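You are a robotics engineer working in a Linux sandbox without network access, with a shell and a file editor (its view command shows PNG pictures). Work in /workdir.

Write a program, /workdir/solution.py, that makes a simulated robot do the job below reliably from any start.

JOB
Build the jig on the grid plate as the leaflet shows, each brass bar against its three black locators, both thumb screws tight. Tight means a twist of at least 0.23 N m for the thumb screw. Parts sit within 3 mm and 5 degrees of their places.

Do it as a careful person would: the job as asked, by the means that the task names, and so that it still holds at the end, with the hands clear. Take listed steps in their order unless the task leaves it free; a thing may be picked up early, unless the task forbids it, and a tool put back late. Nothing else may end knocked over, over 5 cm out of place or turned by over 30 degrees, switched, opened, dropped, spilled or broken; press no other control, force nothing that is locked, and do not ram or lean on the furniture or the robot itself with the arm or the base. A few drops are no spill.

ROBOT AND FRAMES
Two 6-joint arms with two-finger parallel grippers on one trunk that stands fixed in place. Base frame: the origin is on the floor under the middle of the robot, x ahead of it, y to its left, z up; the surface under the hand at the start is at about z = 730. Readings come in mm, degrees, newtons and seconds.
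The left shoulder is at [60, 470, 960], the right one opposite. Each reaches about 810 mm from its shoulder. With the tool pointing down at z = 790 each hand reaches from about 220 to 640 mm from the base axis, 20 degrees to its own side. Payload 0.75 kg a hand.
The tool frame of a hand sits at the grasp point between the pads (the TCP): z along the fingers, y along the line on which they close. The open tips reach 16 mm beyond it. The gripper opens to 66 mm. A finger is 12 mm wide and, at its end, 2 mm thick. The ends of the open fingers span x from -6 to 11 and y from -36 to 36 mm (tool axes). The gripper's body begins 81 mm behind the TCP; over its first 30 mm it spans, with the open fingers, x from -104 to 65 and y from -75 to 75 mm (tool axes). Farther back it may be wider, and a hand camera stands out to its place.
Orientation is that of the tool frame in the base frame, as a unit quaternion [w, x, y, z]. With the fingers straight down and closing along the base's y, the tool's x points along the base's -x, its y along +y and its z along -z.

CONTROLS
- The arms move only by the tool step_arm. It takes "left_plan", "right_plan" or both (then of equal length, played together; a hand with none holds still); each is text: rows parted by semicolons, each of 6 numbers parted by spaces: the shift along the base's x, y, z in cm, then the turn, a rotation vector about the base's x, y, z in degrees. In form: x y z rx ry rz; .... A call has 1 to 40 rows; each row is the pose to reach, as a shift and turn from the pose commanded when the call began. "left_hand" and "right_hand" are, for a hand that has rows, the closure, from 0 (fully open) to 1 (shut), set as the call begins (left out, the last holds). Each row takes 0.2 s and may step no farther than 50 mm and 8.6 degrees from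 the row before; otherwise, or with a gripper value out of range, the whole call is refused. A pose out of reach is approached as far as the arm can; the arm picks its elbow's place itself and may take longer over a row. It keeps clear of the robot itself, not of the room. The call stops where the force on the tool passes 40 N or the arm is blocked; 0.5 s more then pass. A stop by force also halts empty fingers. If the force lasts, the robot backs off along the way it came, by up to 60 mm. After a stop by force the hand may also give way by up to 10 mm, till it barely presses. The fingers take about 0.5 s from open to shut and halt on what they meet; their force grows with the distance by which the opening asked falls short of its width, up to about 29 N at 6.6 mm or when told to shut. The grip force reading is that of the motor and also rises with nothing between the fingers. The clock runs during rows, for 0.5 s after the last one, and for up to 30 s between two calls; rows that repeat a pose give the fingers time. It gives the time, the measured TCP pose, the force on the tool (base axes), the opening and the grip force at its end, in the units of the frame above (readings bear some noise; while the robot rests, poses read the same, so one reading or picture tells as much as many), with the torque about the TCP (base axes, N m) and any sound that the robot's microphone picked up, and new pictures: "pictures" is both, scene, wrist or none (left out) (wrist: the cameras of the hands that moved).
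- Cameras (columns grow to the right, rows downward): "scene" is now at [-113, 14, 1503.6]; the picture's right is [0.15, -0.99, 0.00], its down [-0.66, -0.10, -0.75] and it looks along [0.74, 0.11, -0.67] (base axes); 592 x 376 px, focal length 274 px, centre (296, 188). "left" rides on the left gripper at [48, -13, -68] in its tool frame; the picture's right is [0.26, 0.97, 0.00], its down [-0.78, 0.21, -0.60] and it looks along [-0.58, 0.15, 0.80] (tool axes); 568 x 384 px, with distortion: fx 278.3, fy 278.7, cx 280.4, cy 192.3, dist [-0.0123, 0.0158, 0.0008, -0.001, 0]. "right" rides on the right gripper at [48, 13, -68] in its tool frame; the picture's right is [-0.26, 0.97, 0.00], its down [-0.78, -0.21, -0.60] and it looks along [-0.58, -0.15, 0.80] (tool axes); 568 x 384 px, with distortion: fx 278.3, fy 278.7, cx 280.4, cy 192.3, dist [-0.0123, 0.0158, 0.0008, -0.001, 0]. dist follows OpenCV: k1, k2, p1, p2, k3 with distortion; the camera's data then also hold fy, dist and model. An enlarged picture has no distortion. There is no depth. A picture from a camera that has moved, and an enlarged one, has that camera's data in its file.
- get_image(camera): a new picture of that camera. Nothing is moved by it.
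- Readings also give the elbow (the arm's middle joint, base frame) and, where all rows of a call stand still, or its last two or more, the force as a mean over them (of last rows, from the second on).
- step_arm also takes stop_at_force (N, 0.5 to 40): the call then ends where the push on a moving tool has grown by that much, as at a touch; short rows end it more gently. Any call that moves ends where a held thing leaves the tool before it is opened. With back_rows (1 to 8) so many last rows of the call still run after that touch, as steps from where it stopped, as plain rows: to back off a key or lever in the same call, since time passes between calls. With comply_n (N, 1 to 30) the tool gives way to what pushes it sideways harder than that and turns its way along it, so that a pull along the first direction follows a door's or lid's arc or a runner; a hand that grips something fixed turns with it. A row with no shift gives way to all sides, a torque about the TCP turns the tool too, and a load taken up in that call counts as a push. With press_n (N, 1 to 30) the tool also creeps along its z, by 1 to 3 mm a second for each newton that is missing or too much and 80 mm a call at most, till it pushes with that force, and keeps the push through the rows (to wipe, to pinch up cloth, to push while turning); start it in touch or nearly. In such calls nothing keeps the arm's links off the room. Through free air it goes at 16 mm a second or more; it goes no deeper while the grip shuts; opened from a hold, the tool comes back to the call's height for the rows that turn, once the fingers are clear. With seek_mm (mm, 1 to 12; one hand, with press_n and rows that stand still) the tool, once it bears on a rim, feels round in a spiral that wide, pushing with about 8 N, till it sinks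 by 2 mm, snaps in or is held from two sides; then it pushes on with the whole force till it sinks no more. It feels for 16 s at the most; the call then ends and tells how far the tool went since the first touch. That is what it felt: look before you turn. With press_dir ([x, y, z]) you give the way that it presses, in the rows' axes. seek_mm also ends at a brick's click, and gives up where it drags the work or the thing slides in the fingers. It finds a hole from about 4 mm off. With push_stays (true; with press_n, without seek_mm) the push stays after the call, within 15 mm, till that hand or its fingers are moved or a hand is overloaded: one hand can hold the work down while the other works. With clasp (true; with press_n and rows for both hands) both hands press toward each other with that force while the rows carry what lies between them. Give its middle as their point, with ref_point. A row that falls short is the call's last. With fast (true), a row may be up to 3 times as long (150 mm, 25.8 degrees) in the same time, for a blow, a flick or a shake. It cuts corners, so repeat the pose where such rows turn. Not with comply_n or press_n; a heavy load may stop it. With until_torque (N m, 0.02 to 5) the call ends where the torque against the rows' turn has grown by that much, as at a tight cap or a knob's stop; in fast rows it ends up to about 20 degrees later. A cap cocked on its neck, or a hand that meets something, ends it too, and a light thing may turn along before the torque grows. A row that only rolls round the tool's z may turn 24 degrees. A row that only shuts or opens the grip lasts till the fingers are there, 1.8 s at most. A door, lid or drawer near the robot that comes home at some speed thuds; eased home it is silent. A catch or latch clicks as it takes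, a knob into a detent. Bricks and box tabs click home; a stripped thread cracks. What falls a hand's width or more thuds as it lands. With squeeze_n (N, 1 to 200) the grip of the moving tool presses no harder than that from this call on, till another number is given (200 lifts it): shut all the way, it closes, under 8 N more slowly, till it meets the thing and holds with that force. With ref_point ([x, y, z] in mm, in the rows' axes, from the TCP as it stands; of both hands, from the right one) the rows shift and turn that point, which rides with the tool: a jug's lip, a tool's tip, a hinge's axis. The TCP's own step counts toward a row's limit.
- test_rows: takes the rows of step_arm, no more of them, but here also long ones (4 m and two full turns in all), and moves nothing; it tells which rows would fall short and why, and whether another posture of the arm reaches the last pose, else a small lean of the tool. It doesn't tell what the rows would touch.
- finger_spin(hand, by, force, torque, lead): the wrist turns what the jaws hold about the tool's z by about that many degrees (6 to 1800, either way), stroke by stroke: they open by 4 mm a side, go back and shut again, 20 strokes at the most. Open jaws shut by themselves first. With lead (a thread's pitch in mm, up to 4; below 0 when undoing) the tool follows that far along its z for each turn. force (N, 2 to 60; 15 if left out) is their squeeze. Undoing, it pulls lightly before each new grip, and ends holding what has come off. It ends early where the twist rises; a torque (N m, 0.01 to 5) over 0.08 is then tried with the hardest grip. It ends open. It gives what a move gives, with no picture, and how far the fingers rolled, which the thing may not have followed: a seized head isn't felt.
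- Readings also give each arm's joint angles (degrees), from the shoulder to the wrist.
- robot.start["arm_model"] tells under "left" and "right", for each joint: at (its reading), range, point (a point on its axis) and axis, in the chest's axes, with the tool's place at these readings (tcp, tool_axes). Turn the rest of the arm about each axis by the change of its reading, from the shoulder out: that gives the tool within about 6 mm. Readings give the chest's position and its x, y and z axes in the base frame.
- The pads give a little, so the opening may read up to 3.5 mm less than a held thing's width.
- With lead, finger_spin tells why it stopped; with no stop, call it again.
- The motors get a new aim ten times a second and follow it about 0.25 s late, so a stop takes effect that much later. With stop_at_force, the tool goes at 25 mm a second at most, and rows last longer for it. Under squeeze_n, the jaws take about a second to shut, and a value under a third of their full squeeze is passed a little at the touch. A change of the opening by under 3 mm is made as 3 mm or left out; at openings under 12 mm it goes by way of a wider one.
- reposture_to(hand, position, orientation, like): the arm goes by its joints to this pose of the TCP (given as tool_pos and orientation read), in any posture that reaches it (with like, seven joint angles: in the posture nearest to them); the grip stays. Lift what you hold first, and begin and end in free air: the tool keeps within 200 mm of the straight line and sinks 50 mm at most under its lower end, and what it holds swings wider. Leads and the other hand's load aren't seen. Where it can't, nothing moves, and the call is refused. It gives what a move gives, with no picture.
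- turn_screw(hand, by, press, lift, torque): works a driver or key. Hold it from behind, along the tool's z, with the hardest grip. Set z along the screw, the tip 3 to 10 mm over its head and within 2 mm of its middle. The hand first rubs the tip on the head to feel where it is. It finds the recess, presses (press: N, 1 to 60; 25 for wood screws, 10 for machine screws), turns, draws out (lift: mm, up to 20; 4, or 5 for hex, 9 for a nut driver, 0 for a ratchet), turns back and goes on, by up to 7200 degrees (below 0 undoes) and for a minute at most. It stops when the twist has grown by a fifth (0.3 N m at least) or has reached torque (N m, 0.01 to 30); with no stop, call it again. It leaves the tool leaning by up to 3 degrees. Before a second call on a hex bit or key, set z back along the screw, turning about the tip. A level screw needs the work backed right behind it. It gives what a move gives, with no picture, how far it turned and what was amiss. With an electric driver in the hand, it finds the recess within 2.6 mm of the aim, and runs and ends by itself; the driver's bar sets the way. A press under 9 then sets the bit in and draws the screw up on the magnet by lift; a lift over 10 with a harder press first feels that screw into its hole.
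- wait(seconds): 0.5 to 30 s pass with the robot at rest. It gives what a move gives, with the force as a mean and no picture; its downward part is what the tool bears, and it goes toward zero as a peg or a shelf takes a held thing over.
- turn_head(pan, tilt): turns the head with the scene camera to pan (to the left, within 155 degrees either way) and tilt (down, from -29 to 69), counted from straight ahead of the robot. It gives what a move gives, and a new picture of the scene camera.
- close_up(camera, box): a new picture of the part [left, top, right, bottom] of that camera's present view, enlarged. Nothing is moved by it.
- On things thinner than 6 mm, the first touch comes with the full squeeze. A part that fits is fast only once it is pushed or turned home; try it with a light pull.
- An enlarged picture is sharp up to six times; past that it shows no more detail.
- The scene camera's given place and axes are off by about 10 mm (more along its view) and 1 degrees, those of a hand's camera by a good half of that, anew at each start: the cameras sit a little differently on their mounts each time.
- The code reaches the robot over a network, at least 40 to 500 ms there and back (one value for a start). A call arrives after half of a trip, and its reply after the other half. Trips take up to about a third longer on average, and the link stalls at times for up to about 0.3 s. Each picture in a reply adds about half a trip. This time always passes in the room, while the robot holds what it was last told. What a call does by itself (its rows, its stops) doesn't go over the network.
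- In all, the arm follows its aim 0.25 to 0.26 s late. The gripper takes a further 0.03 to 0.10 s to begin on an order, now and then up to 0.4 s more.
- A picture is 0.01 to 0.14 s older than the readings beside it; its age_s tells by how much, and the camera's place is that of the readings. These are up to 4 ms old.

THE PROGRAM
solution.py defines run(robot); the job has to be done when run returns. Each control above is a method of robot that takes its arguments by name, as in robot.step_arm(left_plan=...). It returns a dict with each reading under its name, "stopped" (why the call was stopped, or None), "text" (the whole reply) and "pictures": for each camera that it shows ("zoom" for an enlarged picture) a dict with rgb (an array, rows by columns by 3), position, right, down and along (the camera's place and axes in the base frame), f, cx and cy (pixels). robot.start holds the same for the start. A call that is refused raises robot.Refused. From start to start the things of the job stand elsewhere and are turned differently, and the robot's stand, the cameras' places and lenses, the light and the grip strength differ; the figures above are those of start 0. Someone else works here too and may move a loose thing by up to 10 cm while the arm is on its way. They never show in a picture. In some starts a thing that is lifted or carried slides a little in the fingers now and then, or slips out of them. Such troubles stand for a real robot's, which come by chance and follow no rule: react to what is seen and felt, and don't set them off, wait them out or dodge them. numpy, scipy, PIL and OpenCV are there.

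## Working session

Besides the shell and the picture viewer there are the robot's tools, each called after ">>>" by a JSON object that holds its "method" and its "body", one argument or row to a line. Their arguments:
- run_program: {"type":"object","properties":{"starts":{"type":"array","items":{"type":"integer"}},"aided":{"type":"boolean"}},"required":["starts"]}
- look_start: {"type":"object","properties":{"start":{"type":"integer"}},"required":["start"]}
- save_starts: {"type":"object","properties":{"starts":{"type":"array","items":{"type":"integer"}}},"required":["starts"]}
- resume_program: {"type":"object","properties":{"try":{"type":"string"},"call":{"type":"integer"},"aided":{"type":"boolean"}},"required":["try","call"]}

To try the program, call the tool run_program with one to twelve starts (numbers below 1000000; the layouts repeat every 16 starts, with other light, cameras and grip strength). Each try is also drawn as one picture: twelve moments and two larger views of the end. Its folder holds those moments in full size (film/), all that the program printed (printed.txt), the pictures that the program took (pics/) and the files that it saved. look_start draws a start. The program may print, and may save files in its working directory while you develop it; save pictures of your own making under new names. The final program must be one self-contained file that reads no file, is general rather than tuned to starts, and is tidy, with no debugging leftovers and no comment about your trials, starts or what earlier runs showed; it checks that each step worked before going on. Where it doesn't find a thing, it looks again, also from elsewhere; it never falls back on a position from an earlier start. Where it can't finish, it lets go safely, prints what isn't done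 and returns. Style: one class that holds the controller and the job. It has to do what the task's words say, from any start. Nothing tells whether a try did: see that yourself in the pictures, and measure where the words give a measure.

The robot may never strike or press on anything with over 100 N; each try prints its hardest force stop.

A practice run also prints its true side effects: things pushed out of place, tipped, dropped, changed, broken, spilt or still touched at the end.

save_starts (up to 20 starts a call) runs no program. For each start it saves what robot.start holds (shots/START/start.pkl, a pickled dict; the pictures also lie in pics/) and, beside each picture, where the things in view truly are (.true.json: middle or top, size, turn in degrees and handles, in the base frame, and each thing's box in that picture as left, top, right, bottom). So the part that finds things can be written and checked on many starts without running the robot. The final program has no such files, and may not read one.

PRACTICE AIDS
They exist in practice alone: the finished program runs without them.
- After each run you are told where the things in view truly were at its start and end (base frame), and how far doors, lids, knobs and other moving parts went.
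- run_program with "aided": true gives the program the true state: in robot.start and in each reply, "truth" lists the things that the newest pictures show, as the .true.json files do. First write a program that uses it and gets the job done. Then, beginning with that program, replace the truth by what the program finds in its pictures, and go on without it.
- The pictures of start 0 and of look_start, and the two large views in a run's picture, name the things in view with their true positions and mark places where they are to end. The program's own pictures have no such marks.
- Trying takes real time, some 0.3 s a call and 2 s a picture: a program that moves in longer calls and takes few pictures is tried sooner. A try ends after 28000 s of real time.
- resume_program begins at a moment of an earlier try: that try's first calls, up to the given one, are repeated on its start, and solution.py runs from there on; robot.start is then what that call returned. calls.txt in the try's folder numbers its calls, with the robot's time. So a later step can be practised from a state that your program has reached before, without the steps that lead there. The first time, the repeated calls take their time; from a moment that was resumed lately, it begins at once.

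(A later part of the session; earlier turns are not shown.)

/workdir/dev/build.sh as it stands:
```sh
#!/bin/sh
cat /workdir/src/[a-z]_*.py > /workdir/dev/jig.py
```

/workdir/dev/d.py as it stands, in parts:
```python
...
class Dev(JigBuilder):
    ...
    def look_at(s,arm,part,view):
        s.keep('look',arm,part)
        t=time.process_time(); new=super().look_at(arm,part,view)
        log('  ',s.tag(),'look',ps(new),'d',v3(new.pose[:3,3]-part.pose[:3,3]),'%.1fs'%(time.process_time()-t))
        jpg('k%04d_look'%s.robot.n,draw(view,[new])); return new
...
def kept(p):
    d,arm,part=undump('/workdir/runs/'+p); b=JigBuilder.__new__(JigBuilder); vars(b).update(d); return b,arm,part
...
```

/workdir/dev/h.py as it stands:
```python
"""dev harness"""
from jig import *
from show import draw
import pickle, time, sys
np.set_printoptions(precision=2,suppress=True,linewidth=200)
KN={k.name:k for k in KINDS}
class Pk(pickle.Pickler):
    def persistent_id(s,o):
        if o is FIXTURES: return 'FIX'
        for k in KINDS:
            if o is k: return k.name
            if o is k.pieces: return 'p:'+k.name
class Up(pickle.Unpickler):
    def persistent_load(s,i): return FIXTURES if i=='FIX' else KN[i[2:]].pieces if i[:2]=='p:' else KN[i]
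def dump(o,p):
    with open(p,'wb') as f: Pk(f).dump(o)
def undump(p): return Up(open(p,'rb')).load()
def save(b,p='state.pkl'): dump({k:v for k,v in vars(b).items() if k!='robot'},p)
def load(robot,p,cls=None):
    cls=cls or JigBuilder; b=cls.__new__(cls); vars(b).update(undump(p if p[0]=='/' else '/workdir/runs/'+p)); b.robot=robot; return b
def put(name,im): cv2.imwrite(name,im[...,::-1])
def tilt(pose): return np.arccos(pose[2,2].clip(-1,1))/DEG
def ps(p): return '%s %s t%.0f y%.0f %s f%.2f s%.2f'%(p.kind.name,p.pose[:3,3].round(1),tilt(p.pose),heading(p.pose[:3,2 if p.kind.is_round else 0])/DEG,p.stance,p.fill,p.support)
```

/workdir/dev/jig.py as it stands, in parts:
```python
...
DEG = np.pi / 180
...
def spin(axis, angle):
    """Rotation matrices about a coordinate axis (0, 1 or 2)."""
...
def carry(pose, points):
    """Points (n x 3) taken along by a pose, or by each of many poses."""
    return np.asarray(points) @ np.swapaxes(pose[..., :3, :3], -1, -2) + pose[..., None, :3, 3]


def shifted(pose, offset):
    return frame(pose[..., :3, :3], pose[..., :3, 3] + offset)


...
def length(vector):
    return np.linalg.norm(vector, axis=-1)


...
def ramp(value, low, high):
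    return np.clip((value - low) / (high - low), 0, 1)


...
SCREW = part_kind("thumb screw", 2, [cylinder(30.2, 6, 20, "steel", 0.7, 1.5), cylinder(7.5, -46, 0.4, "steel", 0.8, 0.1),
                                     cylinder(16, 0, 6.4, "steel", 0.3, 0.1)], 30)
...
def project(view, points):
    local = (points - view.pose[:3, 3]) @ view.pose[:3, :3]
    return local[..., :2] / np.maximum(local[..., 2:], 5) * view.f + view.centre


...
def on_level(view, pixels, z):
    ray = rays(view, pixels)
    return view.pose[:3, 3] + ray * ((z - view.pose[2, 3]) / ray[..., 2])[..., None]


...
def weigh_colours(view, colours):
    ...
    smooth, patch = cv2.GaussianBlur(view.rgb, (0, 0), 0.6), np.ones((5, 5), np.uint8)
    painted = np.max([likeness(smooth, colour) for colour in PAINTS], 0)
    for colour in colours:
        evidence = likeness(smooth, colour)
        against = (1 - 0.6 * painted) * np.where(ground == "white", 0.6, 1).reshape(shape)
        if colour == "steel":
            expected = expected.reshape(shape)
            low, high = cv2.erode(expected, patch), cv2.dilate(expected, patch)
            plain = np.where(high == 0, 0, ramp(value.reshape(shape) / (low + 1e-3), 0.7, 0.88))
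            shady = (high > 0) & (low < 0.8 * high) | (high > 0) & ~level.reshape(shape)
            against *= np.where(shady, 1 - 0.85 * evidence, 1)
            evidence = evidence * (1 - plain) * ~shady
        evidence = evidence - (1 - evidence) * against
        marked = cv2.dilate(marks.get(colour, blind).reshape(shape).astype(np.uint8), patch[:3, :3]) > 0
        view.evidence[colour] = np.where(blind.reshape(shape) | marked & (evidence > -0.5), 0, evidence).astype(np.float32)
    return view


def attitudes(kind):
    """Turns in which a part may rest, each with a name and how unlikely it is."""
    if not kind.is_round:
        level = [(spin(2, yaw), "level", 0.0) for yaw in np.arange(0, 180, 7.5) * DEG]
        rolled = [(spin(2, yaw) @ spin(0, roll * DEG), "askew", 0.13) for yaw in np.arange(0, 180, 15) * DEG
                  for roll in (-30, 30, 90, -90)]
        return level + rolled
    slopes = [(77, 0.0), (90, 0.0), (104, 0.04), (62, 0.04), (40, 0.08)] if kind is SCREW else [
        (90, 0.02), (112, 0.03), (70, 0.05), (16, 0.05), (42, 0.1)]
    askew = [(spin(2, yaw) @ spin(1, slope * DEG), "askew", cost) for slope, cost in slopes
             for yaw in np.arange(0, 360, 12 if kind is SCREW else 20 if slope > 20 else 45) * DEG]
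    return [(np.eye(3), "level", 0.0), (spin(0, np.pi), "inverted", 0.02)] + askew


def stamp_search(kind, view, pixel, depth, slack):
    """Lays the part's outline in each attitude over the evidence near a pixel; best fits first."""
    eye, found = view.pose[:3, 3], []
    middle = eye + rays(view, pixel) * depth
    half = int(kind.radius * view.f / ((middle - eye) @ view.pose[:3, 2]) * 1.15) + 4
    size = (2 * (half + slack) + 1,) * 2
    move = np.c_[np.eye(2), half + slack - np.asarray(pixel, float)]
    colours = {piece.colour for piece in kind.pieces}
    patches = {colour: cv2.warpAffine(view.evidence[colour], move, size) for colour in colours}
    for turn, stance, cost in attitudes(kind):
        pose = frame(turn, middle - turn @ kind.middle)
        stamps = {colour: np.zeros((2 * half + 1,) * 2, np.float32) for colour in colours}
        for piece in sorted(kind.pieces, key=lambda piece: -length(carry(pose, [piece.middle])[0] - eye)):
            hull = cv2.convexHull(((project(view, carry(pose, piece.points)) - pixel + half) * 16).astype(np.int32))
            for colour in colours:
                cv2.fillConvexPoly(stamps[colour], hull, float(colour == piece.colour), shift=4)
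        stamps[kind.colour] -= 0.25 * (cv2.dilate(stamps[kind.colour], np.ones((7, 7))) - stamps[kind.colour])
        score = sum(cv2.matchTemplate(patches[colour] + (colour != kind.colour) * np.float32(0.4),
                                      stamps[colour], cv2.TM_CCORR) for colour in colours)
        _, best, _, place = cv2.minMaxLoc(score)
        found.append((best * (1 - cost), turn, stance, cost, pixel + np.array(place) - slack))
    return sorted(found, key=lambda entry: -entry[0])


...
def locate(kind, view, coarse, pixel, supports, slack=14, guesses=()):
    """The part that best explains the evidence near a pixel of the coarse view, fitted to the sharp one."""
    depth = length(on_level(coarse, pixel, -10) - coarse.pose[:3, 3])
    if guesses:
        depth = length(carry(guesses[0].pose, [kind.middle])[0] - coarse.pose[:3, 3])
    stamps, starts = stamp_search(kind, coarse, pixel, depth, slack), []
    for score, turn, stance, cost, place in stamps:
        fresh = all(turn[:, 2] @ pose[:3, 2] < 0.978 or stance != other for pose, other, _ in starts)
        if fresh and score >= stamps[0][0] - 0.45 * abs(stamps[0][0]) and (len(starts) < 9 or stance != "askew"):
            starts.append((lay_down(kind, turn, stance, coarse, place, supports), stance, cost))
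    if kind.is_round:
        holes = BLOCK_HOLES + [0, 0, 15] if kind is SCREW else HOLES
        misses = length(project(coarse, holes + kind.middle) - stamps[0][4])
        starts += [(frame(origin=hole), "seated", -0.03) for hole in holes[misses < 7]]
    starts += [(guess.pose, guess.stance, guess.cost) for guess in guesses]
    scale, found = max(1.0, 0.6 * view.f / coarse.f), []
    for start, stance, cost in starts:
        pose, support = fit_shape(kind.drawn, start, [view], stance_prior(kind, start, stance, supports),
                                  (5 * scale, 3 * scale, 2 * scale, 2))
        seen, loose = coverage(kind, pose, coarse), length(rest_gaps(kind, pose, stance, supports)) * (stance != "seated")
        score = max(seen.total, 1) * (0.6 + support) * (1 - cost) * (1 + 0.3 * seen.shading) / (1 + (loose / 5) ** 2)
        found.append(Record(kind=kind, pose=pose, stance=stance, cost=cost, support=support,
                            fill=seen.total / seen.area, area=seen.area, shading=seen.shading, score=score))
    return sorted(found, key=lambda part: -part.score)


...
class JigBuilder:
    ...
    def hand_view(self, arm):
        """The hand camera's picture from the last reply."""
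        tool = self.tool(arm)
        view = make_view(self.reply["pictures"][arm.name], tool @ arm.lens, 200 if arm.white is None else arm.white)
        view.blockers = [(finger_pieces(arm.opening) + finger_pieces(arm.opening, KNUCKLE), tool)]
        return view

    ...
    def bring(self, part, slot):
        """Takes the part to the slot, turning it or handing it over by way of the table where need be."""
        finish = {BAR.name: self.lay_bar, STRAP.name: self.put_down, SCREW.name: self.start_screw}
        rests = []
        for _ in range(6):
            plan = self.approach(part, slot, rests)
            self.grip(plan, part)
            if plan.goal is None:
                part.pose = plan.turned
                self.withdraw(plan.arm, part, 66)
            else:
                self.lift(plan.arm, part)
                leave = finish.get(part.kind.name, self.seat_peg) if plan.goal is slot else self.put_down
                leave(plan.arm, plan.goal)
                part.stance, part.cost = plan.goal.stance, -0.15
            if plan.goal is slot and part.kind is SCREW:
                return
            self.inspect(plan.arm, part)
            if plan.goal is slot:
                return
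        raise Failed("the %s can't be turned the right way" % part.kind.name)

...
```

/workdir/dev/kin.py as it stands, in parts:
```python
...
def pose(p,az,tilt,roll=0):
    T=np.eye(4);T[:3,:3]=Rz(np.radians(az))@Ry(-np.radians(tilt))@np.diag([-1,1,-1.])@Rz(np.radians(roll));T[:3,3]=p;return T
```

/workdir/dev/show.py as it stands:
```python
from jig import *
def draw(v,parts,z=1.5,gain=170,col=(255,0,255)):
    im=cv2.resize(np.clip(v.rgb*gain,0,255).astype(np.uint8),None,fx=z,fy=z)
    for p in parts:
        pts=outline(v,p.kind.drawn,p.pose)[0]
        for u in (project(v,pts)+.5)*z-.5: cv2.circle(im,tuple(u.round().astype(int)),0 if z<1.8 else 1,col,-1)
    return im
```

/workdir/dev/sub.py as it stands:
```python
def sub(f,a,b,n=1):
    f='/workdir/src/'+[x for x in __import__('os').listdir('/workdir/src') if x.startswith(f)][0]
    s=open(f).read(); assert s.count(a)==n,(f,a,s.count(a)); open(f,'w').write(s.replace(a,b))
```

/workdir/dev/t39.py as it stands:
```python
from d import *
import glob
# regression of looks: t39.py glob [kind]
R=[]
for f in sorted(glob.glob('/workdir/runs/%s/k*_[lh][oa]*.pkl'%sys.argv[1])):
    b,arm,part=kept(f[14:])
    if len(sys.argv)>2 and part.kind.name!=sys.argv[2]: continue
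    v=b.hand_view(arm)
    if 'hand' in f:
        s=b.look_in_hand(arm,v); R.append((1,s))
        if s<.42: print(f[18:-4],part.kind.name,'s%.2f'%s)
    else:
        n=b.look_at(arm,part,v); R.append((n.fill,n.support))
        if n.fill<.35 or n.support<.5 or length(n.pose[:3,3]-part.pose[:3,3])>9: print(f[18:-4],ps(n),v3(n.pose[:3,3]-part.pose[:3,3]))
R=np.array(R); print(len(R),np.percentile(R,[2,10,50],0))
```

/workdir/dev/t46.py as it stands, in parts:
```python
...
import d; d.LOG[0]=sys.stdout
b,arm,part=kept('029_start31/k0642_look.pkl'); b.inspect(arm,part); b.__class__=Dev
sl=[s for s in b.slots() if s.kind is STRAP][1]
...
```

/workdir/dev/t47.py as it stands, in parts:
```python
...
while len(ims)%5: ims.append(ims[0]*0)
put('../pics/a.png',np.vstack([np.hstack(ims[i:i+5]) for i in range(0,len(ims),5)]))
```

```bash
cd /workdir/dev; export OMP_NUM_THREADS=1; cat > t50.py <<'E'
from d import *
# t50.py RUN/kNNNN ... : evidence and the best candidates of looks
rows=[]
for name in sys.argv[1:]:
    b,arm,part=kept(name+'_look.pkl'); v=b.hand_view(arm); got=[]
    orig=jig.locate
    jig.locate=lambda *a,**k:(got.append((a[2],orig(*a,**k))),got[-1][1])[1]
    b.look_at(arm,part,v); jig.locate=orig
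    coarse,found=got[0]; print(name,'guess',ps(part))
    ev=coarse.evidence[part.kind.colour]; ims=[cv2.resize(np.dstack([np.clip(ev*127+128,0,255)]*3).astype(np.uint8),(240,240))[::-1,::-1]]
    for p in found[:4]:
        print('   ',ps(p),'score %.0f sh %.2f area %.0f'%(p.score,p.shading,p.area))
        c=project(v,carry(part.pose,[part.kind.middle])[0]); h=(part.kind.radius+45)*v.f/((carry(part.pose,[part.kind.middle])[0]-v.pose[:3,3])@v.pose[:3,2]); z=120/h
        im=draw(v,[p],z); M=np.array([[1,0,120-c[0]*z],[0,1,120-c[1]*z]]); ims.append(cv2.warpAffine(im,M,(240,240))[::-1,::-1])
    while len(ims)<5: ims.append(ims[0]*0)
    rows.append(np.hstack(ims))
put('../pics/a.png',np.vstack(rows))
E
python3 t50.py 030_start16/k0535 030_start16/k0536 030_start16/k0545 030_start16/k0546
```

```text
030_start16/k0535 guess thumb screw [ -55.9 -326.9    4.4] t62 y148 askew f0.70 s0.70
    thumb screw [ -58.5 -326.5   14. ] t180 y57 inverted f0.87 s0.42 score 521 sh 0.00 area 603
    thumb screw [ -54.  -334.1   10.8] t95 y146 askew f0.59 s0.35 score 435 sh -0.47 area 903
    thumb screw [ -54.  -334.3   10.8] t95 y146 askew f0.59 s0.35 score 412 sh -0.51 area 905
    thumb screw [ -59.2 -330.6   40. ] t0 y-124 level f0.45 s0.30 score 344 sh 0.00 area 855
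030_start16/k0536 guess thumb screw [ -58.5 -326.5   14. ] t180 y57 inverted f0.87 s0.42
    thumb screw [ -62.2 -348.2   40. ] t0 y-87 level f0.71 s0.28 score 535 sh -0.16 area 906
    thumb screw [ -58.9 -345.4    8.4] t86 y108 askew f0.61 s0.28 score 534 sh 0.12 area 966
    thumb screw [ -56.1 -339.4   10.5] t96 y146 askew f0.63 s0.35 score 502 sh -0.25 area 958
    thumb screw [ -58.1 -343.9   14. ] t180 y-14 inverted f0.80 s0.30 score 488 sh -0.13 area 720
030_start16/k0545 guess thumb screw [ -55.2 -332.7    4.6] t62 y140 askew f0.78 s0.47
    thumb screw [ -55.4 -332.5    5.5] t67 y141 askew f0.75 s0.48 score 889 sh 0.51 area 988
    thumb screw [ -55.1 -332.7    4.3] t62 y141 askew f0.78 s0.49 score 872 sh 0.51 area 987
    thumb screw [ -60.  -326.4   14. ] t180 y148 inverted f0.79 s0.43 score 599 sh -0.08 area 776
    thumb screw [ -56.1 -335.7    7. ] t75 y118 askew f0.54 s0.22 score 487 sh 0.51 area 1006
030_start16/k0546 guess thumb screw [ -55.2 -332.4    5.6] t67 y140 askew f0.76 s0.52
    thumb screw [ -52.  -332.8   13.2] t106 y135 askew f0.66 s0.50 score 557 sh 0.05 area 931
    thumb screw [ -55.8 -332.3    5.4] t65 y142 askew f0.63 s0.39 score 520 sh -0.00 area 895
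    thumb screw [ -59.3 -325.2   14. ] t180 y-174 inverted f0.88 s0.40 score 497 sh -0.00 area 581
    thumb screw [ -52.2 -330.6   10.5] t94 y131 askew f0.57 s0.33 score 467 sh 0.23 area 853
```

View /workdir/pics/a.png

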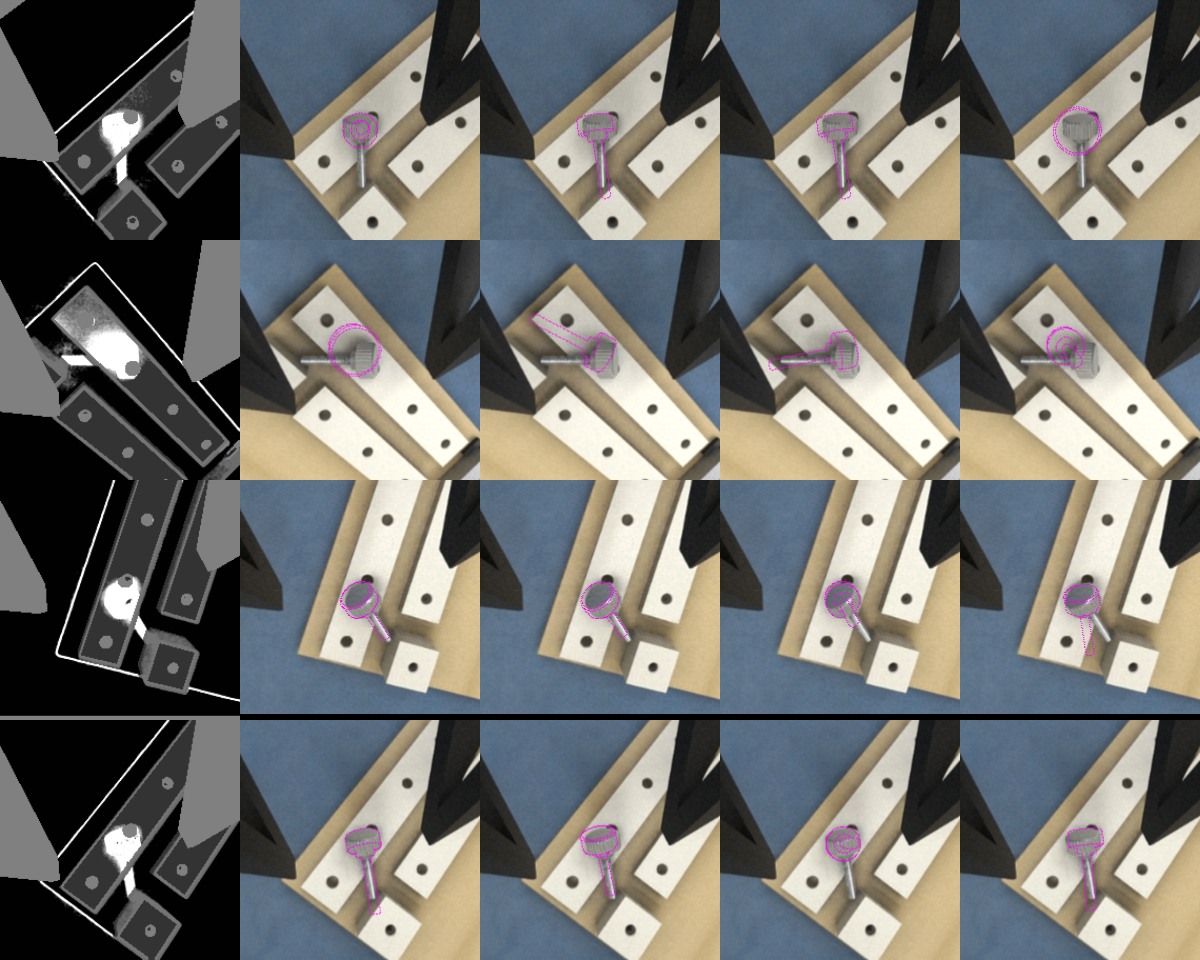

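```bash
cd /workdir/dev; export OMP_NUM_THREADS=1 PYTHONPATH=/workdir/dev; (python3 t39.py '0[23][0789]_start*' > /tmp/base_looks.txt 2>&1 &) ; python3 t11.py 0 1 2 3 4 5 6 7 8 9 10 11 12 13 14 15 > /tmp/base_scenes.txt; sed 's/thumb screw//; s/  */ /g' /tmp/base_scenes.txt | cut -c1-260
```

```text
Traceback (most recent call last):
  File "/workdir/dev/t11.py", line 1, in <module>
    from show import *
  File "/workdir/dev/show.py", line 1, in <module>
    from jig import *
  File "/workdir/dev/jig.py", line 10, in <module>
    import cv2
ModuleNotFoundError: No module named 'cv2'
```

```bash
cd /workdir/dev; export OMP_NUM_THREADS=1; (python3 t39.py '0[23][0789]_start*' > /tmp/base_looks.txt 2>&1 &) ; python3 t11.py 0 1 2 3 4 5 6 7 8 9 10 11 12 13 14 15 > /tmp/base_scenes.txt; sed 's/thumb screw//; s/  */ /g' /tmp/base_scenes.txt | cut -c1-260
```

```text
0 n=20 4.9s || crew [ -57 -328 5] 62 f0.70 s0.49; crew [-131 309 -17] 91 f0.39 s0.52;
1 n=20 5.3s | locator [-175. 216.] d1 tilt 179/180 f0.49 s0.84 || crew [ -64 -429 -19] 77 f0.49 s0.74; crew [-94 396 -5] 89 f0.50 s0.80;
2 n=20 5.1s || crew [ -28 -422 -19] 77 f0.50 s0.77; crew [-111 340 -16] 92 f0.25 s0.52;
3 n=20 5.1s || crew [ -32 -390 -6] 83 f0.63 s0.75; crew [-122 354 -15] 96 f0.62 s0.45;
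4 n=20 5.0s | locator [-32. 243.] d10 tilt 83/15 f0.83 s0.74 || crew [ 12 -459 -19] 77 f0.65 s0.57; crew [-59 395 1] 83 f0.43 s0.50;
5 n=20 6.4s || crew [ 1 -370 26] 0 f0.66 s0.82; crew [-153 375 -17] 90 f0.27 s0.48;
6 n=20 5.0s || crew [-106 -412 -17] 87 f0.74 s0.70; crew [-10 407 -17] 89 f0.56 s0.78;
7 n=20 4.9s || crew [ 2 370 27] 0 f0.62 s0.83; crew [ 36 -394 -9] 64 f0.59 s0.47;
8 n=20 5.4s || crew [ 2 -370 27] 0 f0.70 s0.80; crew [-38 464 -17] 87 f0.57 s0.62;
9 n=20 5.2s | strap [ 41. -399.] d43 tilt 33/0 f0.31 s0.47 || crew [ -36 -487 -17] 89 f0.66 s0.55; crew [ 2 370 27] 0 f0.64 s0.81;
10 n=20 4.9s || crew [ -4 458 -19] 77 f0.59 s0.82; crew [ 1 -370 27] 0 f0.64 s0.84;
11 n=20 4.7s || crew [-35 481 -18] 77 f0.75 s0.70; crew [ 1 -370 26] 0 f0.64 s0.82;
12 n=20 4.9s || crew [-117 423 -16] 92 f0.72 s0.64; crew [ 1 -370 27] 0 f0.60 s0.83;
13 n=20 4.8s || crew [-118 488 -18] 77 f0.67 s0.71; crew [-131 -491 -18] 77 f0.78 s0.60;
14 n=20 5.7s | locator [-110. 297.] d1 tilt 95/96 f0.50 s0.64 || crew [-115 389 -17] 90 f0.74 s0.66; crew [ -89 -338 26] 0 f0.49 s0.48;
15 n=20 5.0s || crew [ -34 -403 -16] 91 f0.70 s0.67; crew [-70 471 -19] 77 f0.44 s0.57;
```

```bash
cd /workdir/dev; export OMP_NUM_THREADS=1; sleep 400; cat /tmp/base_looks.txt | cut -c1-150
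```

```text
start1/k0051_look pad [30.3 59.9  0.5] t0 y-6 seated f0.32 s0.82 (-0.1 0.4 -0.0)
start1/k0084_look pad [-30.4  59.6  -0.1] t0 y-110 seated f0.29 s0.72 (-0.4 0.1 0.1)
start1/k0100_look pad [-29.7 -60.    0.5] t0 y93 seated f0.31 s0.82 (-0.0 -0.3 -0.0)
start1/k0153_look locator [-186.    -6.7  -18.4] t90 y90 askew f0.58 s0.54 (-0.8 -19.2 0.8)
start1/k0154_look locator [-185.6   14.9  -18.1] t91 y-90 askew f0.75 s0.76 (0.4 21.5 0.4)
start15/k0053_look pad [30.5 60.   0.2] t0 y-54 seated f0.33 s0.81 (0.0 0.2 0.1)
start15/k0074_look pad [ 30.4 -60.   -0.4] t0 y162 seated f0.31 s0.81 (-0.2 -0.2 -0.1)
start15/k0091_look pad [-29.7  59.3  -0.1] t0 y117 seated f0.27 s0.67 (0.0 0.1 0.1)
start15/k0122_look pad [-29.2 -59.7  -0.6] t0 y-146 seated f0.21 s0.80 (-0.0 0.2 0.1)
start15/k0463_look brass bar [-184.7 -251.9  -31.5] t2 y-30 level f0.62 s0.45 (-1.1 -0.7 -0.2)
start4/k0053_look pad [30.2 59.9  0.4] t0 y6 seated f0.26 s0.81 (-0.3 0.0 0.1)
start4/k0070_look pad [ 30.3 -59.6   0.5] t0 y22 seated f0.31 s0.80 (0.2 0.1 -0.3)
start4/k0115_look pad [-29.8 -59.8   0.5] t0 y-24 seated f0.25 s0.79 (-0.3 -0.0 -0.4)
start4/k0155_look locator [-33.3 242.9  -7.7] t14 y2 askew f0.83 s0.86 (-15.2 -3.9 -10.6)
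start4/k0282_look datum ball [-59.9  -0.1   0.2] t0 y58 seated f0.32 s0.70 (-0.7 0.3 0.4)
start4/k0440_look thumb screw [-46.1 402.9  -2.9] t112 y131 askew f0.42 s0.31 (13.1 8.5 -2.9)
start9/k0054_look pad [30.  60.2  0.1] t0 y11 seated f0.28 s0.79 (-0.4 0.3 0.1)
start9/k0085_look pad [-30.4  59.6   0.2] t0 y-101 seated f0.23 s0.72 (-0.5 -0.2 0.1)
start9/k0104_look pad [-29.7 -59.4  -0. ] t0 y-124 seated f0.25 s0.56 (-0.3 -0.2 -0.4)
start9/k0255_hand red pin s0.38
start9/k0266_hand red pin s0.40
start9/k0358_look brass bar [125.1 147.1 -20. ] t0 y78 level f0.90 s0.87 (21.8 4.7 -19.8)
start2/k0057_look pad [30.3 59.9  0.2] t0 y-14 seated f0.31 s0.84 (0.3 -0.1 0.2)
start2/k0095_look pad [-30.1  60.2  -0.1] t0 y23 seated f0.28 s0.71 (-0.1 0.2 -0.1)
start6/k0063_look pad [30.1 59.9  0.2] t0 y11 seated f0.32 s0.89 (0.1 -0.1 0.2)
start6/k0098_look pad [-29.9  59.9   0.3] t0 y-16 seated f0.33 s0.82 (0.1 -0.1 0.3)
start6/k0112_look pad [-30.2 -60.4   0.1] t0 y4 seated f0.34 s0.82 (-0.2 -0.4 0.1)
start7/k0059_look pad [30.5 60.   0.6] t0 y-30 seated f0.33 s0.79 (0.5 -0.0 0.6)
start7/k0102_look pad [ 30.5 -60.    0.4] t0 y38 seated f0.28 s0.78 (0.5 -0.0 0.4)
start7/k0118_look pad [-29.7  60.1   0. ] t0 y-127 seated f0.23 s0.60 (0.3 0.1 0.0)
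start7/k0120_look pad [-108.7  -43.5  -18.2] t105 y-166 askew f0.80 s0.53 (11.3 2.5 1.8)
start7/k0121_look pad [-120.1  -45.   -20.2] t0 y101 level f0.93 s0.62 (-11.4 -1.5 -2.0)
start7/k0137_look pad [-30.1 -59.9   0.1] t0 y-92 seated f-0.21 s0.87 (-0.1 0.1 0.1)
start7/k0323_look red pin [49.   7.2 15.1] t88 y80 askew f0.00 s0.36 (-11.0 7.2 15.1)
start7/k0334_look red pin [ 38.4 -21.4  34.3] t102 y77 askew f0.55 s0.38 (-15.7 -18.6 21.9)
start7/k0338_hand red pin s0.37
start7/k0346_look red pin [-198.6  240.3  -23.3] t89 y29 askew f0.89 s0.85 (-31.9 -24.4 -1.3)
start7/k0494_hand brass bar s0.39
start7/k0532_look strap [ 199.  -313.4  -20. ] t0 y164 level f0.69 s0.33 (33.0 -7.5 0.1)
start7/k0551_hand strap s0.40
start7/k0645_look thumb screw [-175.2 -266.4  -18.9] t78 y117 askew f0.65 s0.42 (-0.1 -0.5 -0.4)
start8/k0051_look pad [30.3 60.3  0. ] t0 y-21 seated f0.23 s0.77 (0.3 0.3 0.0)
start8/k0053_look pad [-112.5 -390.8   -6.8] t110 y-175 askew f-0.31 s0.07 (28.7 3.7 13.2)
start8/k0082_look pad [ 29.8 -59.7   0.1] t0 y-149 seated f-0.24 s0.87 (-0.2 0.3 0.1)
start8/k0102_look pad [-29.8  60.1   0.4] t0 y32 seated f0.27 s0.83 (0.2 0.1 0.4)
start8/k0348_look heel post [   2.4 -116.9   27.8] t180 y-59 inverted f0.95 s0.42 (2.4 3.1 27.8)
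start8/k0506_look thumb screw [   0.6 -368.8   24.8] t0 y127 seated f0.32 s0.65 (-0.3 0.2 -0.5)
start25/k0086_look pad [-30.3  59.8   0.1] t0 y123 seated f0.28 s0.70 (-0.3 -0.2 0.1)
start25/k0103_look pad [-29.8 -59.9   0.4] t0 y96 seated f0.29 s0.75 (0.2 0.1 0.4)
start25/k0343_look brass bar [140.9 138.5 -19.8] t1 y121 level f0.86 s0.95 (7.9 -9.5 0.1)
start29/k0051_look pad [29.8 59.8  0.2] t0 y-10 seated f0.28 s0.78 (-0.2 -0.2 0.2)
start29/k0079_look pad [ 30.2 -60.1   0.2] t0 y57 seated f0.32 s0.86 (0.2 -0.1 0.2)
start29/k0459_look strap [ 3.6 89.3 28. ] t0 y88 level f0.86 s0.83 (-0.3 -11.4 -0.0)
start29/k0487_hand strap s0.42
start29/k0528_look thumb screw [-117.5  487.9  -18.9] t79 y87 askew f0.61 s0.48 (1.4 -0.9 -0.5)
start30/k0055_look pad [30.2 59.8  0.3] t0 y0 seated f0.30 s0.83 (0.2 -0.2 0.3)
start30/k0093_look pad [-29.9  59.9   0.4] t0 y-57 seated f0.31 s0.74 (0.1 -0.1 0.4)
start31/k0047_look pad [30.2 59.7  0.3] t0 y18 seated f0.25 s0.77 (0.2 -0.3 0.3)
start31/k0067_look pad [ 29.7 -60.4   0.1] t0 y27 seated f0.29 s0.80 (-0.3 -0.4 0.1)
start31/k0083_look pad [-30.   59.8   0.1] t0 y125 seated f0.23 s0.57 (-0.0 -0.2 0.1)
start31/k0154_look pad [-30.3 -60.1   0.1] t0 y23 seated f0.35 s0.83 (-0.3 -0.1 0.1)
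start31/k0224_look locator [  2.7 188.9  -5.6] t0 y-167 seated f0.79 s0.92 (0.2 -0.0 -25.7)
start31/k0332_look locator [-228.9   -5.2  -18.1] t91 y-88 askew f0.62 s0.75 (-15.2 22.4 -0.2)
start31/k0333_look locator [-227.2  -30.5  -17.7] t91 y92 askew f0.90 s0.79 (1.7 -25.3 0.4)
start31/k0381_look locator [138.8 265.2   6. ] t180 y-30 inverted f0.67 s0.62 (-13.9 4.6 4.4)
start31/k0410_look locator [140.  254.1   6. ] t180 y138 inverted f0.74 s0.68 (0.8 -4.0 14.0)
start31/k0411_look locator [137.7 265.    5.9] t180 y39 inverted f0.70 s0.67 (-1.5 6.9 13.9)
start31/k0425_look locator [-185.8  264.1  -18.6] t91 y-89 askew f0.62 s0.81 (-2.6 23.4 0.5)
start31/k0426_look locator [-184.8  239.2  -17.8] t91 y91 askew f0.81 s0.76 (1.0 -24.9 0.8)
start31/k0503_look datum ball [-59.6   0.4   0.2] t0 y18 seated f0.32 s0.67 (0.4 0.4 0.2)
start31/k0615_look strap [ 180.6 -322.7  -20. ] t0 y121 level f0.81 s0.87 (-6.3 10.6 0.0)
start31/k0642_look strap [ 180.7 -322.9  -20. ] t0 y121 level f0.81 s0.86 (-6.1 10.3 0.0)
start16/k0051_look pad [30.1 59.9  0.3] t0 y-17 seated f0.29 s0.80 (0.1 -0.1 0.3)
start16/k0071_look pad [ 30.1 -59.6   0.2] t0 y34 seated f0.33 s0.83 (0.1 0.4 0.2)
start16/k0088_look pad [-30.1  60.3  -0. ] t0 y-24 seated f0.21 s0.79 (-0.1 0.3 -0.0)
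start16/k0535_look thumb screw [ -58.5 -326.5   14. ] t180 y57 inverted f0.87 s0.42 (-2.6 0.4 9.6)
start16/k0536_look thumb screw [ -62.2 -348.2   40. ] t0 y-87 level f0.71 s0.28 (-3.7 -21.7 26.0)
start16/k0545_look thumb screw [ -55.4 -332.5    5.5] t67 y141 askew f0.75 s0.48 (-0.1 0.2 0.8)
start16/k0546_look thumb screw [ -52.  -332.8   13.2] t106 y135 askew f0.66 s0.50 (3.2 -0.5 7.6)
start16/k0552_hand thumb screw s0.32
start26/k0060_hand pad s0.41
start26/k0093_look pad [ 30.6 -59.7   0.2] t0 y17 seated f0.32 s0.74 (0.6 0.3 0.2)
start26/k0107_look pad [-29.7  60.5   0.3] t0 y-20 seated f0.29 s0.80 (0.3 0.5 0.3)
start26/k0120_look pad [-30.1 -59.9   0.4] t0 y-22 seated f0.30 s0.67 (-0.1 0.1 0.4)
start26/k0323_look brass bar [ 72.  218.3 -20. ] t0 y3 level f0.88 s0.64 (-12.4 -0.7 -0.0)
start26/k0324_look brass bar [ 84.5 227.4 -20. ] t0 y-2 level f0.76 s0.27 (12.6 9.2 -0.0)
start26/k0349_look brass bar [ 82.  225.9 -20. ] t0 y-1 level f0.80 s0.26 (4.4 5.6 -0.0)
start26/k0360_look brass bar [ 82.7 227.3 -20. ] t0 y-1 level f0.79 s0.25 (4.9 7.8 -0.0)
start26/k0371_look brass bar [ 79.8 224.3 -20. ] t0 y-1 level f0.78 s0.29 (5.5 4.1 -0.0)
start26/k0382_look brass bar [ 88.3 225.3 -20. ] t0 y-1 level f0.74 s0.29 (11.3 5.0 -0.0)
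start26/k0393_look brass bar [105.3 227.3 -20. ] t0 y-2 level f0.50 s0.21 (33.7 8.7 -0.2)
start26/k0404_look brass bar [ 79.7 224.5 -20. ] t0 y-0 level f0.85 s0.30 (1.4 3.8 -0.0)
start27/k0048_look pad [30.  60.   0.2] t0 y-21 seated f0.26 s0.81 (0.0 0.0 0.2)
start27/k0050_look pad [-183.3 -233.8  -20.6] t93 y-1 askew f-0.95 s0.00 (-44.0 -30.8 -0.6)
start27/k0074_look pad [ 30.5 -59.9   0.4] t0 y118 seated f0.34 s0.84 (0.5 0.1 0.4)
start27/k0090_look pad [-30.2  60.    0.2] t0 y-77 seated f0.23 s0.75 (-0.2 0.0 0.2)
start27/k0107_look pad [ -9.  -63.7  12. ] t180 y-150 inverted f0.19 s0.17 (21.0 -3.7 12.0)
start27/k0213_look locator [   1.8 -190.    -6.4] t0 y-40 seated f0.25 s0.68 (0.3 0.1 -0.8)
start28/k0051_look pad [30.1 59.9  0.2] t0 y-33 seated f0.31 s0.81 (0.1 -0.1 0.2)
start28/k0081_look pad [-30.5  60.1  -0. ] t0 y131 seated f0.29 s0.71 (-0.5 0.1 -0.0)
1470 [[0.29 0.44]
 [0.63 0.58]
 [1.   0.75]]
```

```bash
cd /workdir/dev; export OMP_NUM_THREADS=1; cat > t51.py <<'E'
from d import *
import glob,os
from multiprocessing import Pool
# t51.py OUT [BASE] [kind]: regression of looks, prints differences from BASE
def one(f):
    b,arm,part=kept(f[14:])
    if len(sys.argv)>3 and part.kind.name not in sys.argv[3:]: return None
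    if not hasattr(b,'least'): b.least=.35
    n=b.look_at(arm,part,b.hand_view(arm)); return f[14:-9],(ps(n),carry(n.pose,[n.kind.middle])[0],n.pose[:3,2],n.support)
F=[f for f in sorted(glob.glob('/workdir/runs/0*/k*_look.pkl')) if f[14:17]>='027']
R=dict(x for x in Pool(2).map(one,F,8) if x); pickle.dump(R,open('/tmp/%s.pkl'%sys.argv[1],'wb'))
if len(sys.argv)>2:
    B=pickle.load(open('/tmp/%s.pkl'%sys.argv[2],'rb'))
    for k,r in R.items():
        o=B.get(k)
        if o and (length(o[1]-r[1])>2 or o[2]@r[2]<.99 or abs(o[3]-r[3])>.12): print(k,'|',*o[0].split(),'|',*r[0].split()[1:])
print(len(R),np.percentile([r[3] for r in R.values()],[2,10,50]))
E
time python3 t51.py base
cat > e.py <<'E'
from sub import sub
sub('d','''        rolled = [(spin(2, yaw) @ spin(0, roll * DEG), "askew", 0.13) for yaw in np.arange(0, 180, 15) * DEG
                  for roll in (-30, 30, 90, -90)]
        return level + rolled
''','''        leans = [(1, 10, 0.08), (1, 26, 0.1), (0, 30, 0.13), (0, 60, 0.13), (0, 90, 0.1)]
        return level + [(spin(2, yaw) @ spin(axis, lean * DEG), "askew", cost) for axis, lean, cost in leans
                        for yaw in np.arange(0, 360, 15) * DEG]
''')
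sub('d','''    return [(np.eye(3), "level", 0.0), (spin(0, np.pi), "inverted", 0.02)] + askew''','''    return [(np.eye(3), "level", 0.0)] * (kind is not SCREW) + [(spin(0, np.pi), "inverted", 0.02)] + askew''')
sub('d','''def stamp_search(kind, view, pixel, depth, slack):
    """Lays the part's outline in each attitude over''','''def stamp_search(kind, turns, view, pixel, depth, slack):
    """Lays the part's outline in each of these attitudes over''')
sub('d','for turn, stance, cost in attitudes(kind):','for turn, stance, cost in turns:')
sub('d','stamp_search(kind, coarse, pixel, depth, slack), []','stamp_search(kind, attitudes(kind), coarse, pixel, depth, slack), []')
sub('d','''    starts += [(guess.pose, guess.stance, guess.cost) for guess in guesses]
''','''    for guess in guesses:
        cost = -0.15 * (guess.support > 0.55)
        starts.append((guess.pose, guess.stance, cost))
        if guess.stance != "seated":
            place = stamp_search(kind, [(guess.pose[:3, :3], guess.stance, cost)], coarse, pixel, depth, slack)[0][4]
            middle = carry(guess.pose, [kind.middle])[0]
            starts.append((shifted(guess.pose, on_level(coarse, place, middle[2]) - middle), guess.stance, cost))
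''')
sub('d','stance=stance, cost=cost, support=support,\n                            fill=seen.total / seen.area, area=seen.area, shading=seen.shading, score=score))','stance=stance, support=support, fill=seen.total / seen.area,\n                            score=score))')
sub('q','part.stance, part.cost = plan.goal.stance, -0.15','part.stance, part.support = plan.goal.stance, 1.0')
sub('d','''            plain = np.where(high == 0, 0, ramp(value.reshape(shape) / (low + 1e-3), 0.7, 0.88))
''','''            shadow = np.where(ground == "white", 0.6, 0.7).reshape(shape)
            plain = np.where(high == 0, 0, ramp(value.reshape(shape) / (low + 1e-3), shadow, shadow + 0.18))
''')
E
python3 e.py; sh build.sh; sed -i "s/,'score %.0f sh %.2f area %.0f'%(p.score,p.shading,p.area)/,'score %.0f'%p.score/" t50.py; time python3 t51.py v1 base
```

```text
736 [0.41 0.62 0.8 ]
027_start1/k0153 | locator [-186. -6.7 -18.4] t90 y90 askew f0.58 s0.54 | [-185.4 14.6 -19.2] t90 y-90 askew f0.65 s0.76
027_start4/k0440 | thumb screw [-46.1 402.9 -2.9] t112 y131 askew f0.42 s0.31 | screw [-45.2 403.2 -16.3] t89 y124 askew f0.65 s0.56
027_start9/k0379 | brass bar [ 90.3 -224.1 -19.9] t0 y158 level f0.87 s0.79 | bar [ 90.4 -223.4 -19.5] t2 y158 level f0.84 s0.64
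028_start6/k0441 | thumb screw [ -9.9 405.4 -15.4] t95 y53 askew f0.83 s0.60 | screw [ -9.7 405.6 -16.1] t94 y53 askew f0.83 s0.47
028_start7/k0120 | pad [-108.7 -43.5 -18.2] t105 y-166 askew f0.80 s0.53 | [-120.6 -46.1 -20.1] t0 y103 level f0.60 s0.82
028_start7/k0323 | red pin [49. 7.2 15.1] t88 y80 askew f0.00 s0.36 | pin [59.8 0.1 0.1] t0 y145 seated f0.00 s0.22
028_start7/k0334 | red pin [ 38.4 -21.4 34.3] t102 y77 askew f0.55 s0.38 | pin [55.1 -0.2 9.6] t40 y-140 askew f0.60 s0.64
028_start8/k0053 | pad [-112.5 -390.8 -6.8] t110 y-175 askew f-0.31 s0.07 | [-121.5 -390.6 -11.8] t0 y-125 level f-0.51 s0.14
028_start8/k0348 | heel post [ 2.4 -116.9 27.8] t180 y-59 inverted f0.95 s0.42 | post [ 0.1 -120.1 -1.3] t0 y17 seated f0.69 s0.62
029_start30/k0519 | thumb screw [ -50.4 -362.8 10.9] t96 y145 askew f0.58 s0.57 | screw [ -46.8 -365.3 11.1] t96 y145 askew f0.29 s0.42
029_start31/k0332 | locator [-228.9 -5.2 -18.1] t91 y-88 askew f0.62 s0.75 | [-228. -29.8 -18.5] t89 y92 askew f0.73 s0.82
029_start31/k0410 | locator [140. 254.1 6. ] t180 y138 inverted f0.74 s0.68 | [139.3 258.2 -8. ] t0 y150 level f0.50 s0.73
030_start16/k0535 | thumb screw [ -58.5 -326.5 14. ] t180 y57 inverted f0.87 s0.42 | screw [ -54.3 -334.4 5. ] t64 y146 askew f0.42 s0.39
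030_start16/k0536 | thumb screw [ -62.2 -348.2 40. ] t0 y-87 level f0.71 s0.28 | screw [ -52. -340.6 10.7] t95 y141 askew f0.64 s0.39
030_start16/k0545 | thumb screw [ -55.4 -332.5 5.5] t67 y141 askew f0.75 s0.48 | screw [ -52.1 -332.7 5.7] t67 y137 askew f0.67 s0.59
030_start16/k0546 | thumb screw [ -52. -332.8 13.2] t106 y135 askew f0.66 s0.50 | screw [ -52.2 -331.8 5.5] t67 y139 askew f0.51 s0.70
030_start26/k0324 | brass bar [ 84.5 227.4 -20. ] t0 y-2 level f0.76 s0.27 | bar [ 70.2 220.6 -13.8] t8 y1 askew f0.74 s0.76
030_start26/k0348 | brass bar [ 77.6 220.3 -20. ] t0 y2 level f0.67 s0.62 | bar [ 71.2 220.2 -20.1] t0 y1 level f0.81 s0.70
030_start26/k0359 | brass bar [ 77.7 219.5 -19.9] t0 y3 level f0.67 s0.54 | bar [ 70.7 219.1 -19.9] t0 y3 level f0.73 s0.61
030_start26/k0371 | brass bar [ 79.8 224.3 -20. ] t0 y-1 level f0.78 s0.29 | bar [ 87. 224.3 -20. ] t0 y-0 level f0.71 s0.30
030_start26/k0381 | brass bar [ 77.1 220.3 -20. ] t0 y2 level f0.67 s0.62 | bar [ 71. 220.2 -20.1] t0 y1 level f0.80 s0.69
030_start26/k0382 | brass bar [ 88.3 225.3 -20. ] t0 y-1 level f0.74 s0.29 | bar [ 81.8 225.4 -20. ] t0 y-1 level f0.82 s0.29
030_start26/k0393 | brass bar [105.3 227.3 -20. ] t0 y-2 level f0.50 s0.21 | bar [ 70.4 220.9 -13.7] t8 y1 askew f0.73 s0.74
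030_start26/k0403 | brass bar [ 78.3 220.6 -20. ] t0 y1 level f0.78 s0.66 | bar [ 71.3 220.5 -20. ] t0 y1 level f0.93 s0.78
030_start27/k0050 | pad [-183.3 -233.8 -20.6] t93 y-1 askew f-0.95 s0.00 | [-140.2 -202.2 -20. ] t0 y44 level f-0.97 s0.00
736 [0.46 0.63 0.8 ]
real	3m16.887s
user	6m26.779s
sys	0m2.823s

real	3m45.311s
user	7m24.747s
sys	0m2.172s
```

```bash
cd /workdir/dev; export OMP_NUM_THREADS=1; python3 t50.py 030_start26/k0371 030_start16/k0536 029_start30/k0519 029_start31/k0410 030_start27/k0107
```

```text
030_start26/k0371 guess brass bar [ 74.3 220.3 -20. ] t0 y1 level f0.89 s0.71
    brass bar [ 87.  224.3 -20. ] t0 y-0 level f0.71 s0.30 score 2729
    brass bar [ 79.8 224.3 -20. ] t0 y-1 level f0.78 s0.29 score 2345
    brass bar [ 74.8 221.6 -20. ] t0 y-1 level f0.73 s0.22 score 2085
    brass bar [ 95.7 224.1 -19.9] t0 y179 askew f0.62 s0.24 score 1639
030_start16/k0536 guess thumb screw [ -58.5 -326.5   14. ] t180 y57 inverted f0.87 s0.42
    thumb screw [ -52.  -340.6   10.7] t95 y141 askew f0.64 s0.39 score 644
    thumb screw [ -55.4 -325.     6.2] t70 y-122 askew f0.57 s0.38 score 566
    thumb screw [ -52.3 -341.1   10.8] t97 y143 askew f0.65 s0.35 score 552
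    thumb screw [ -61.2 -334.7   14. ] t180 y74 inverted f0.83 s0.29 score 456
029_start30/k0519 guess thumb screw [ -50.4 -362.8   10.9] t96 y145 askew f0.65 s0.56
    thumb screw [ -46.8 -365.3   11.1] t96 y145 askew f0.29 s0.42 score 298
    thumb screw [ -50.4 -362.8   10.9] t96 y145 askew f0.20 s0.57 score 265
    thumb screw [ -50.4 -362.8   10.9] t96 y145 askew f0.20 s0.56 score 262
    thumb screw [ -50.2 -363.    11.1] t98 y145 askew f0.21 s0.57 score 212
029_start31/k0410 guess locator [139.2 258.1  -8. ] t0 y136 level f0.78 s0.73
    locator [139.3 258.2  -8. ] t0 y150 level f0.50 s0.73 score 315
    locator [139.2 258.2  -8. ] t0 y138 level f0.50 s0.73 score 311
    locator [140.  254.1   6. ] t180 y138 inverted f0.74 s0.68 score 282
    locator [139.2 258.2  -8. ] t0 y-141 level f0.50 s0.73 score 274
030_start27/k0107 guess pad [-30. -60.   0.] t0 y0 seated f0.95 s0.73
    pad [ -9.  -63.7  12. ] t180 y-150 inverted f0.19 s0.17 score 44
    pad [-32.1 -63.   14.3] t112 y95 askew f0.24 s0.19 score 42
    pad [-15.8 -65.2  13.8] t109 y81 askew f0.13 s0.19 score 20
    pad [-20.2 -57.8  14.5] t113 y-78 askew f0.09 s0.14 score 18
```

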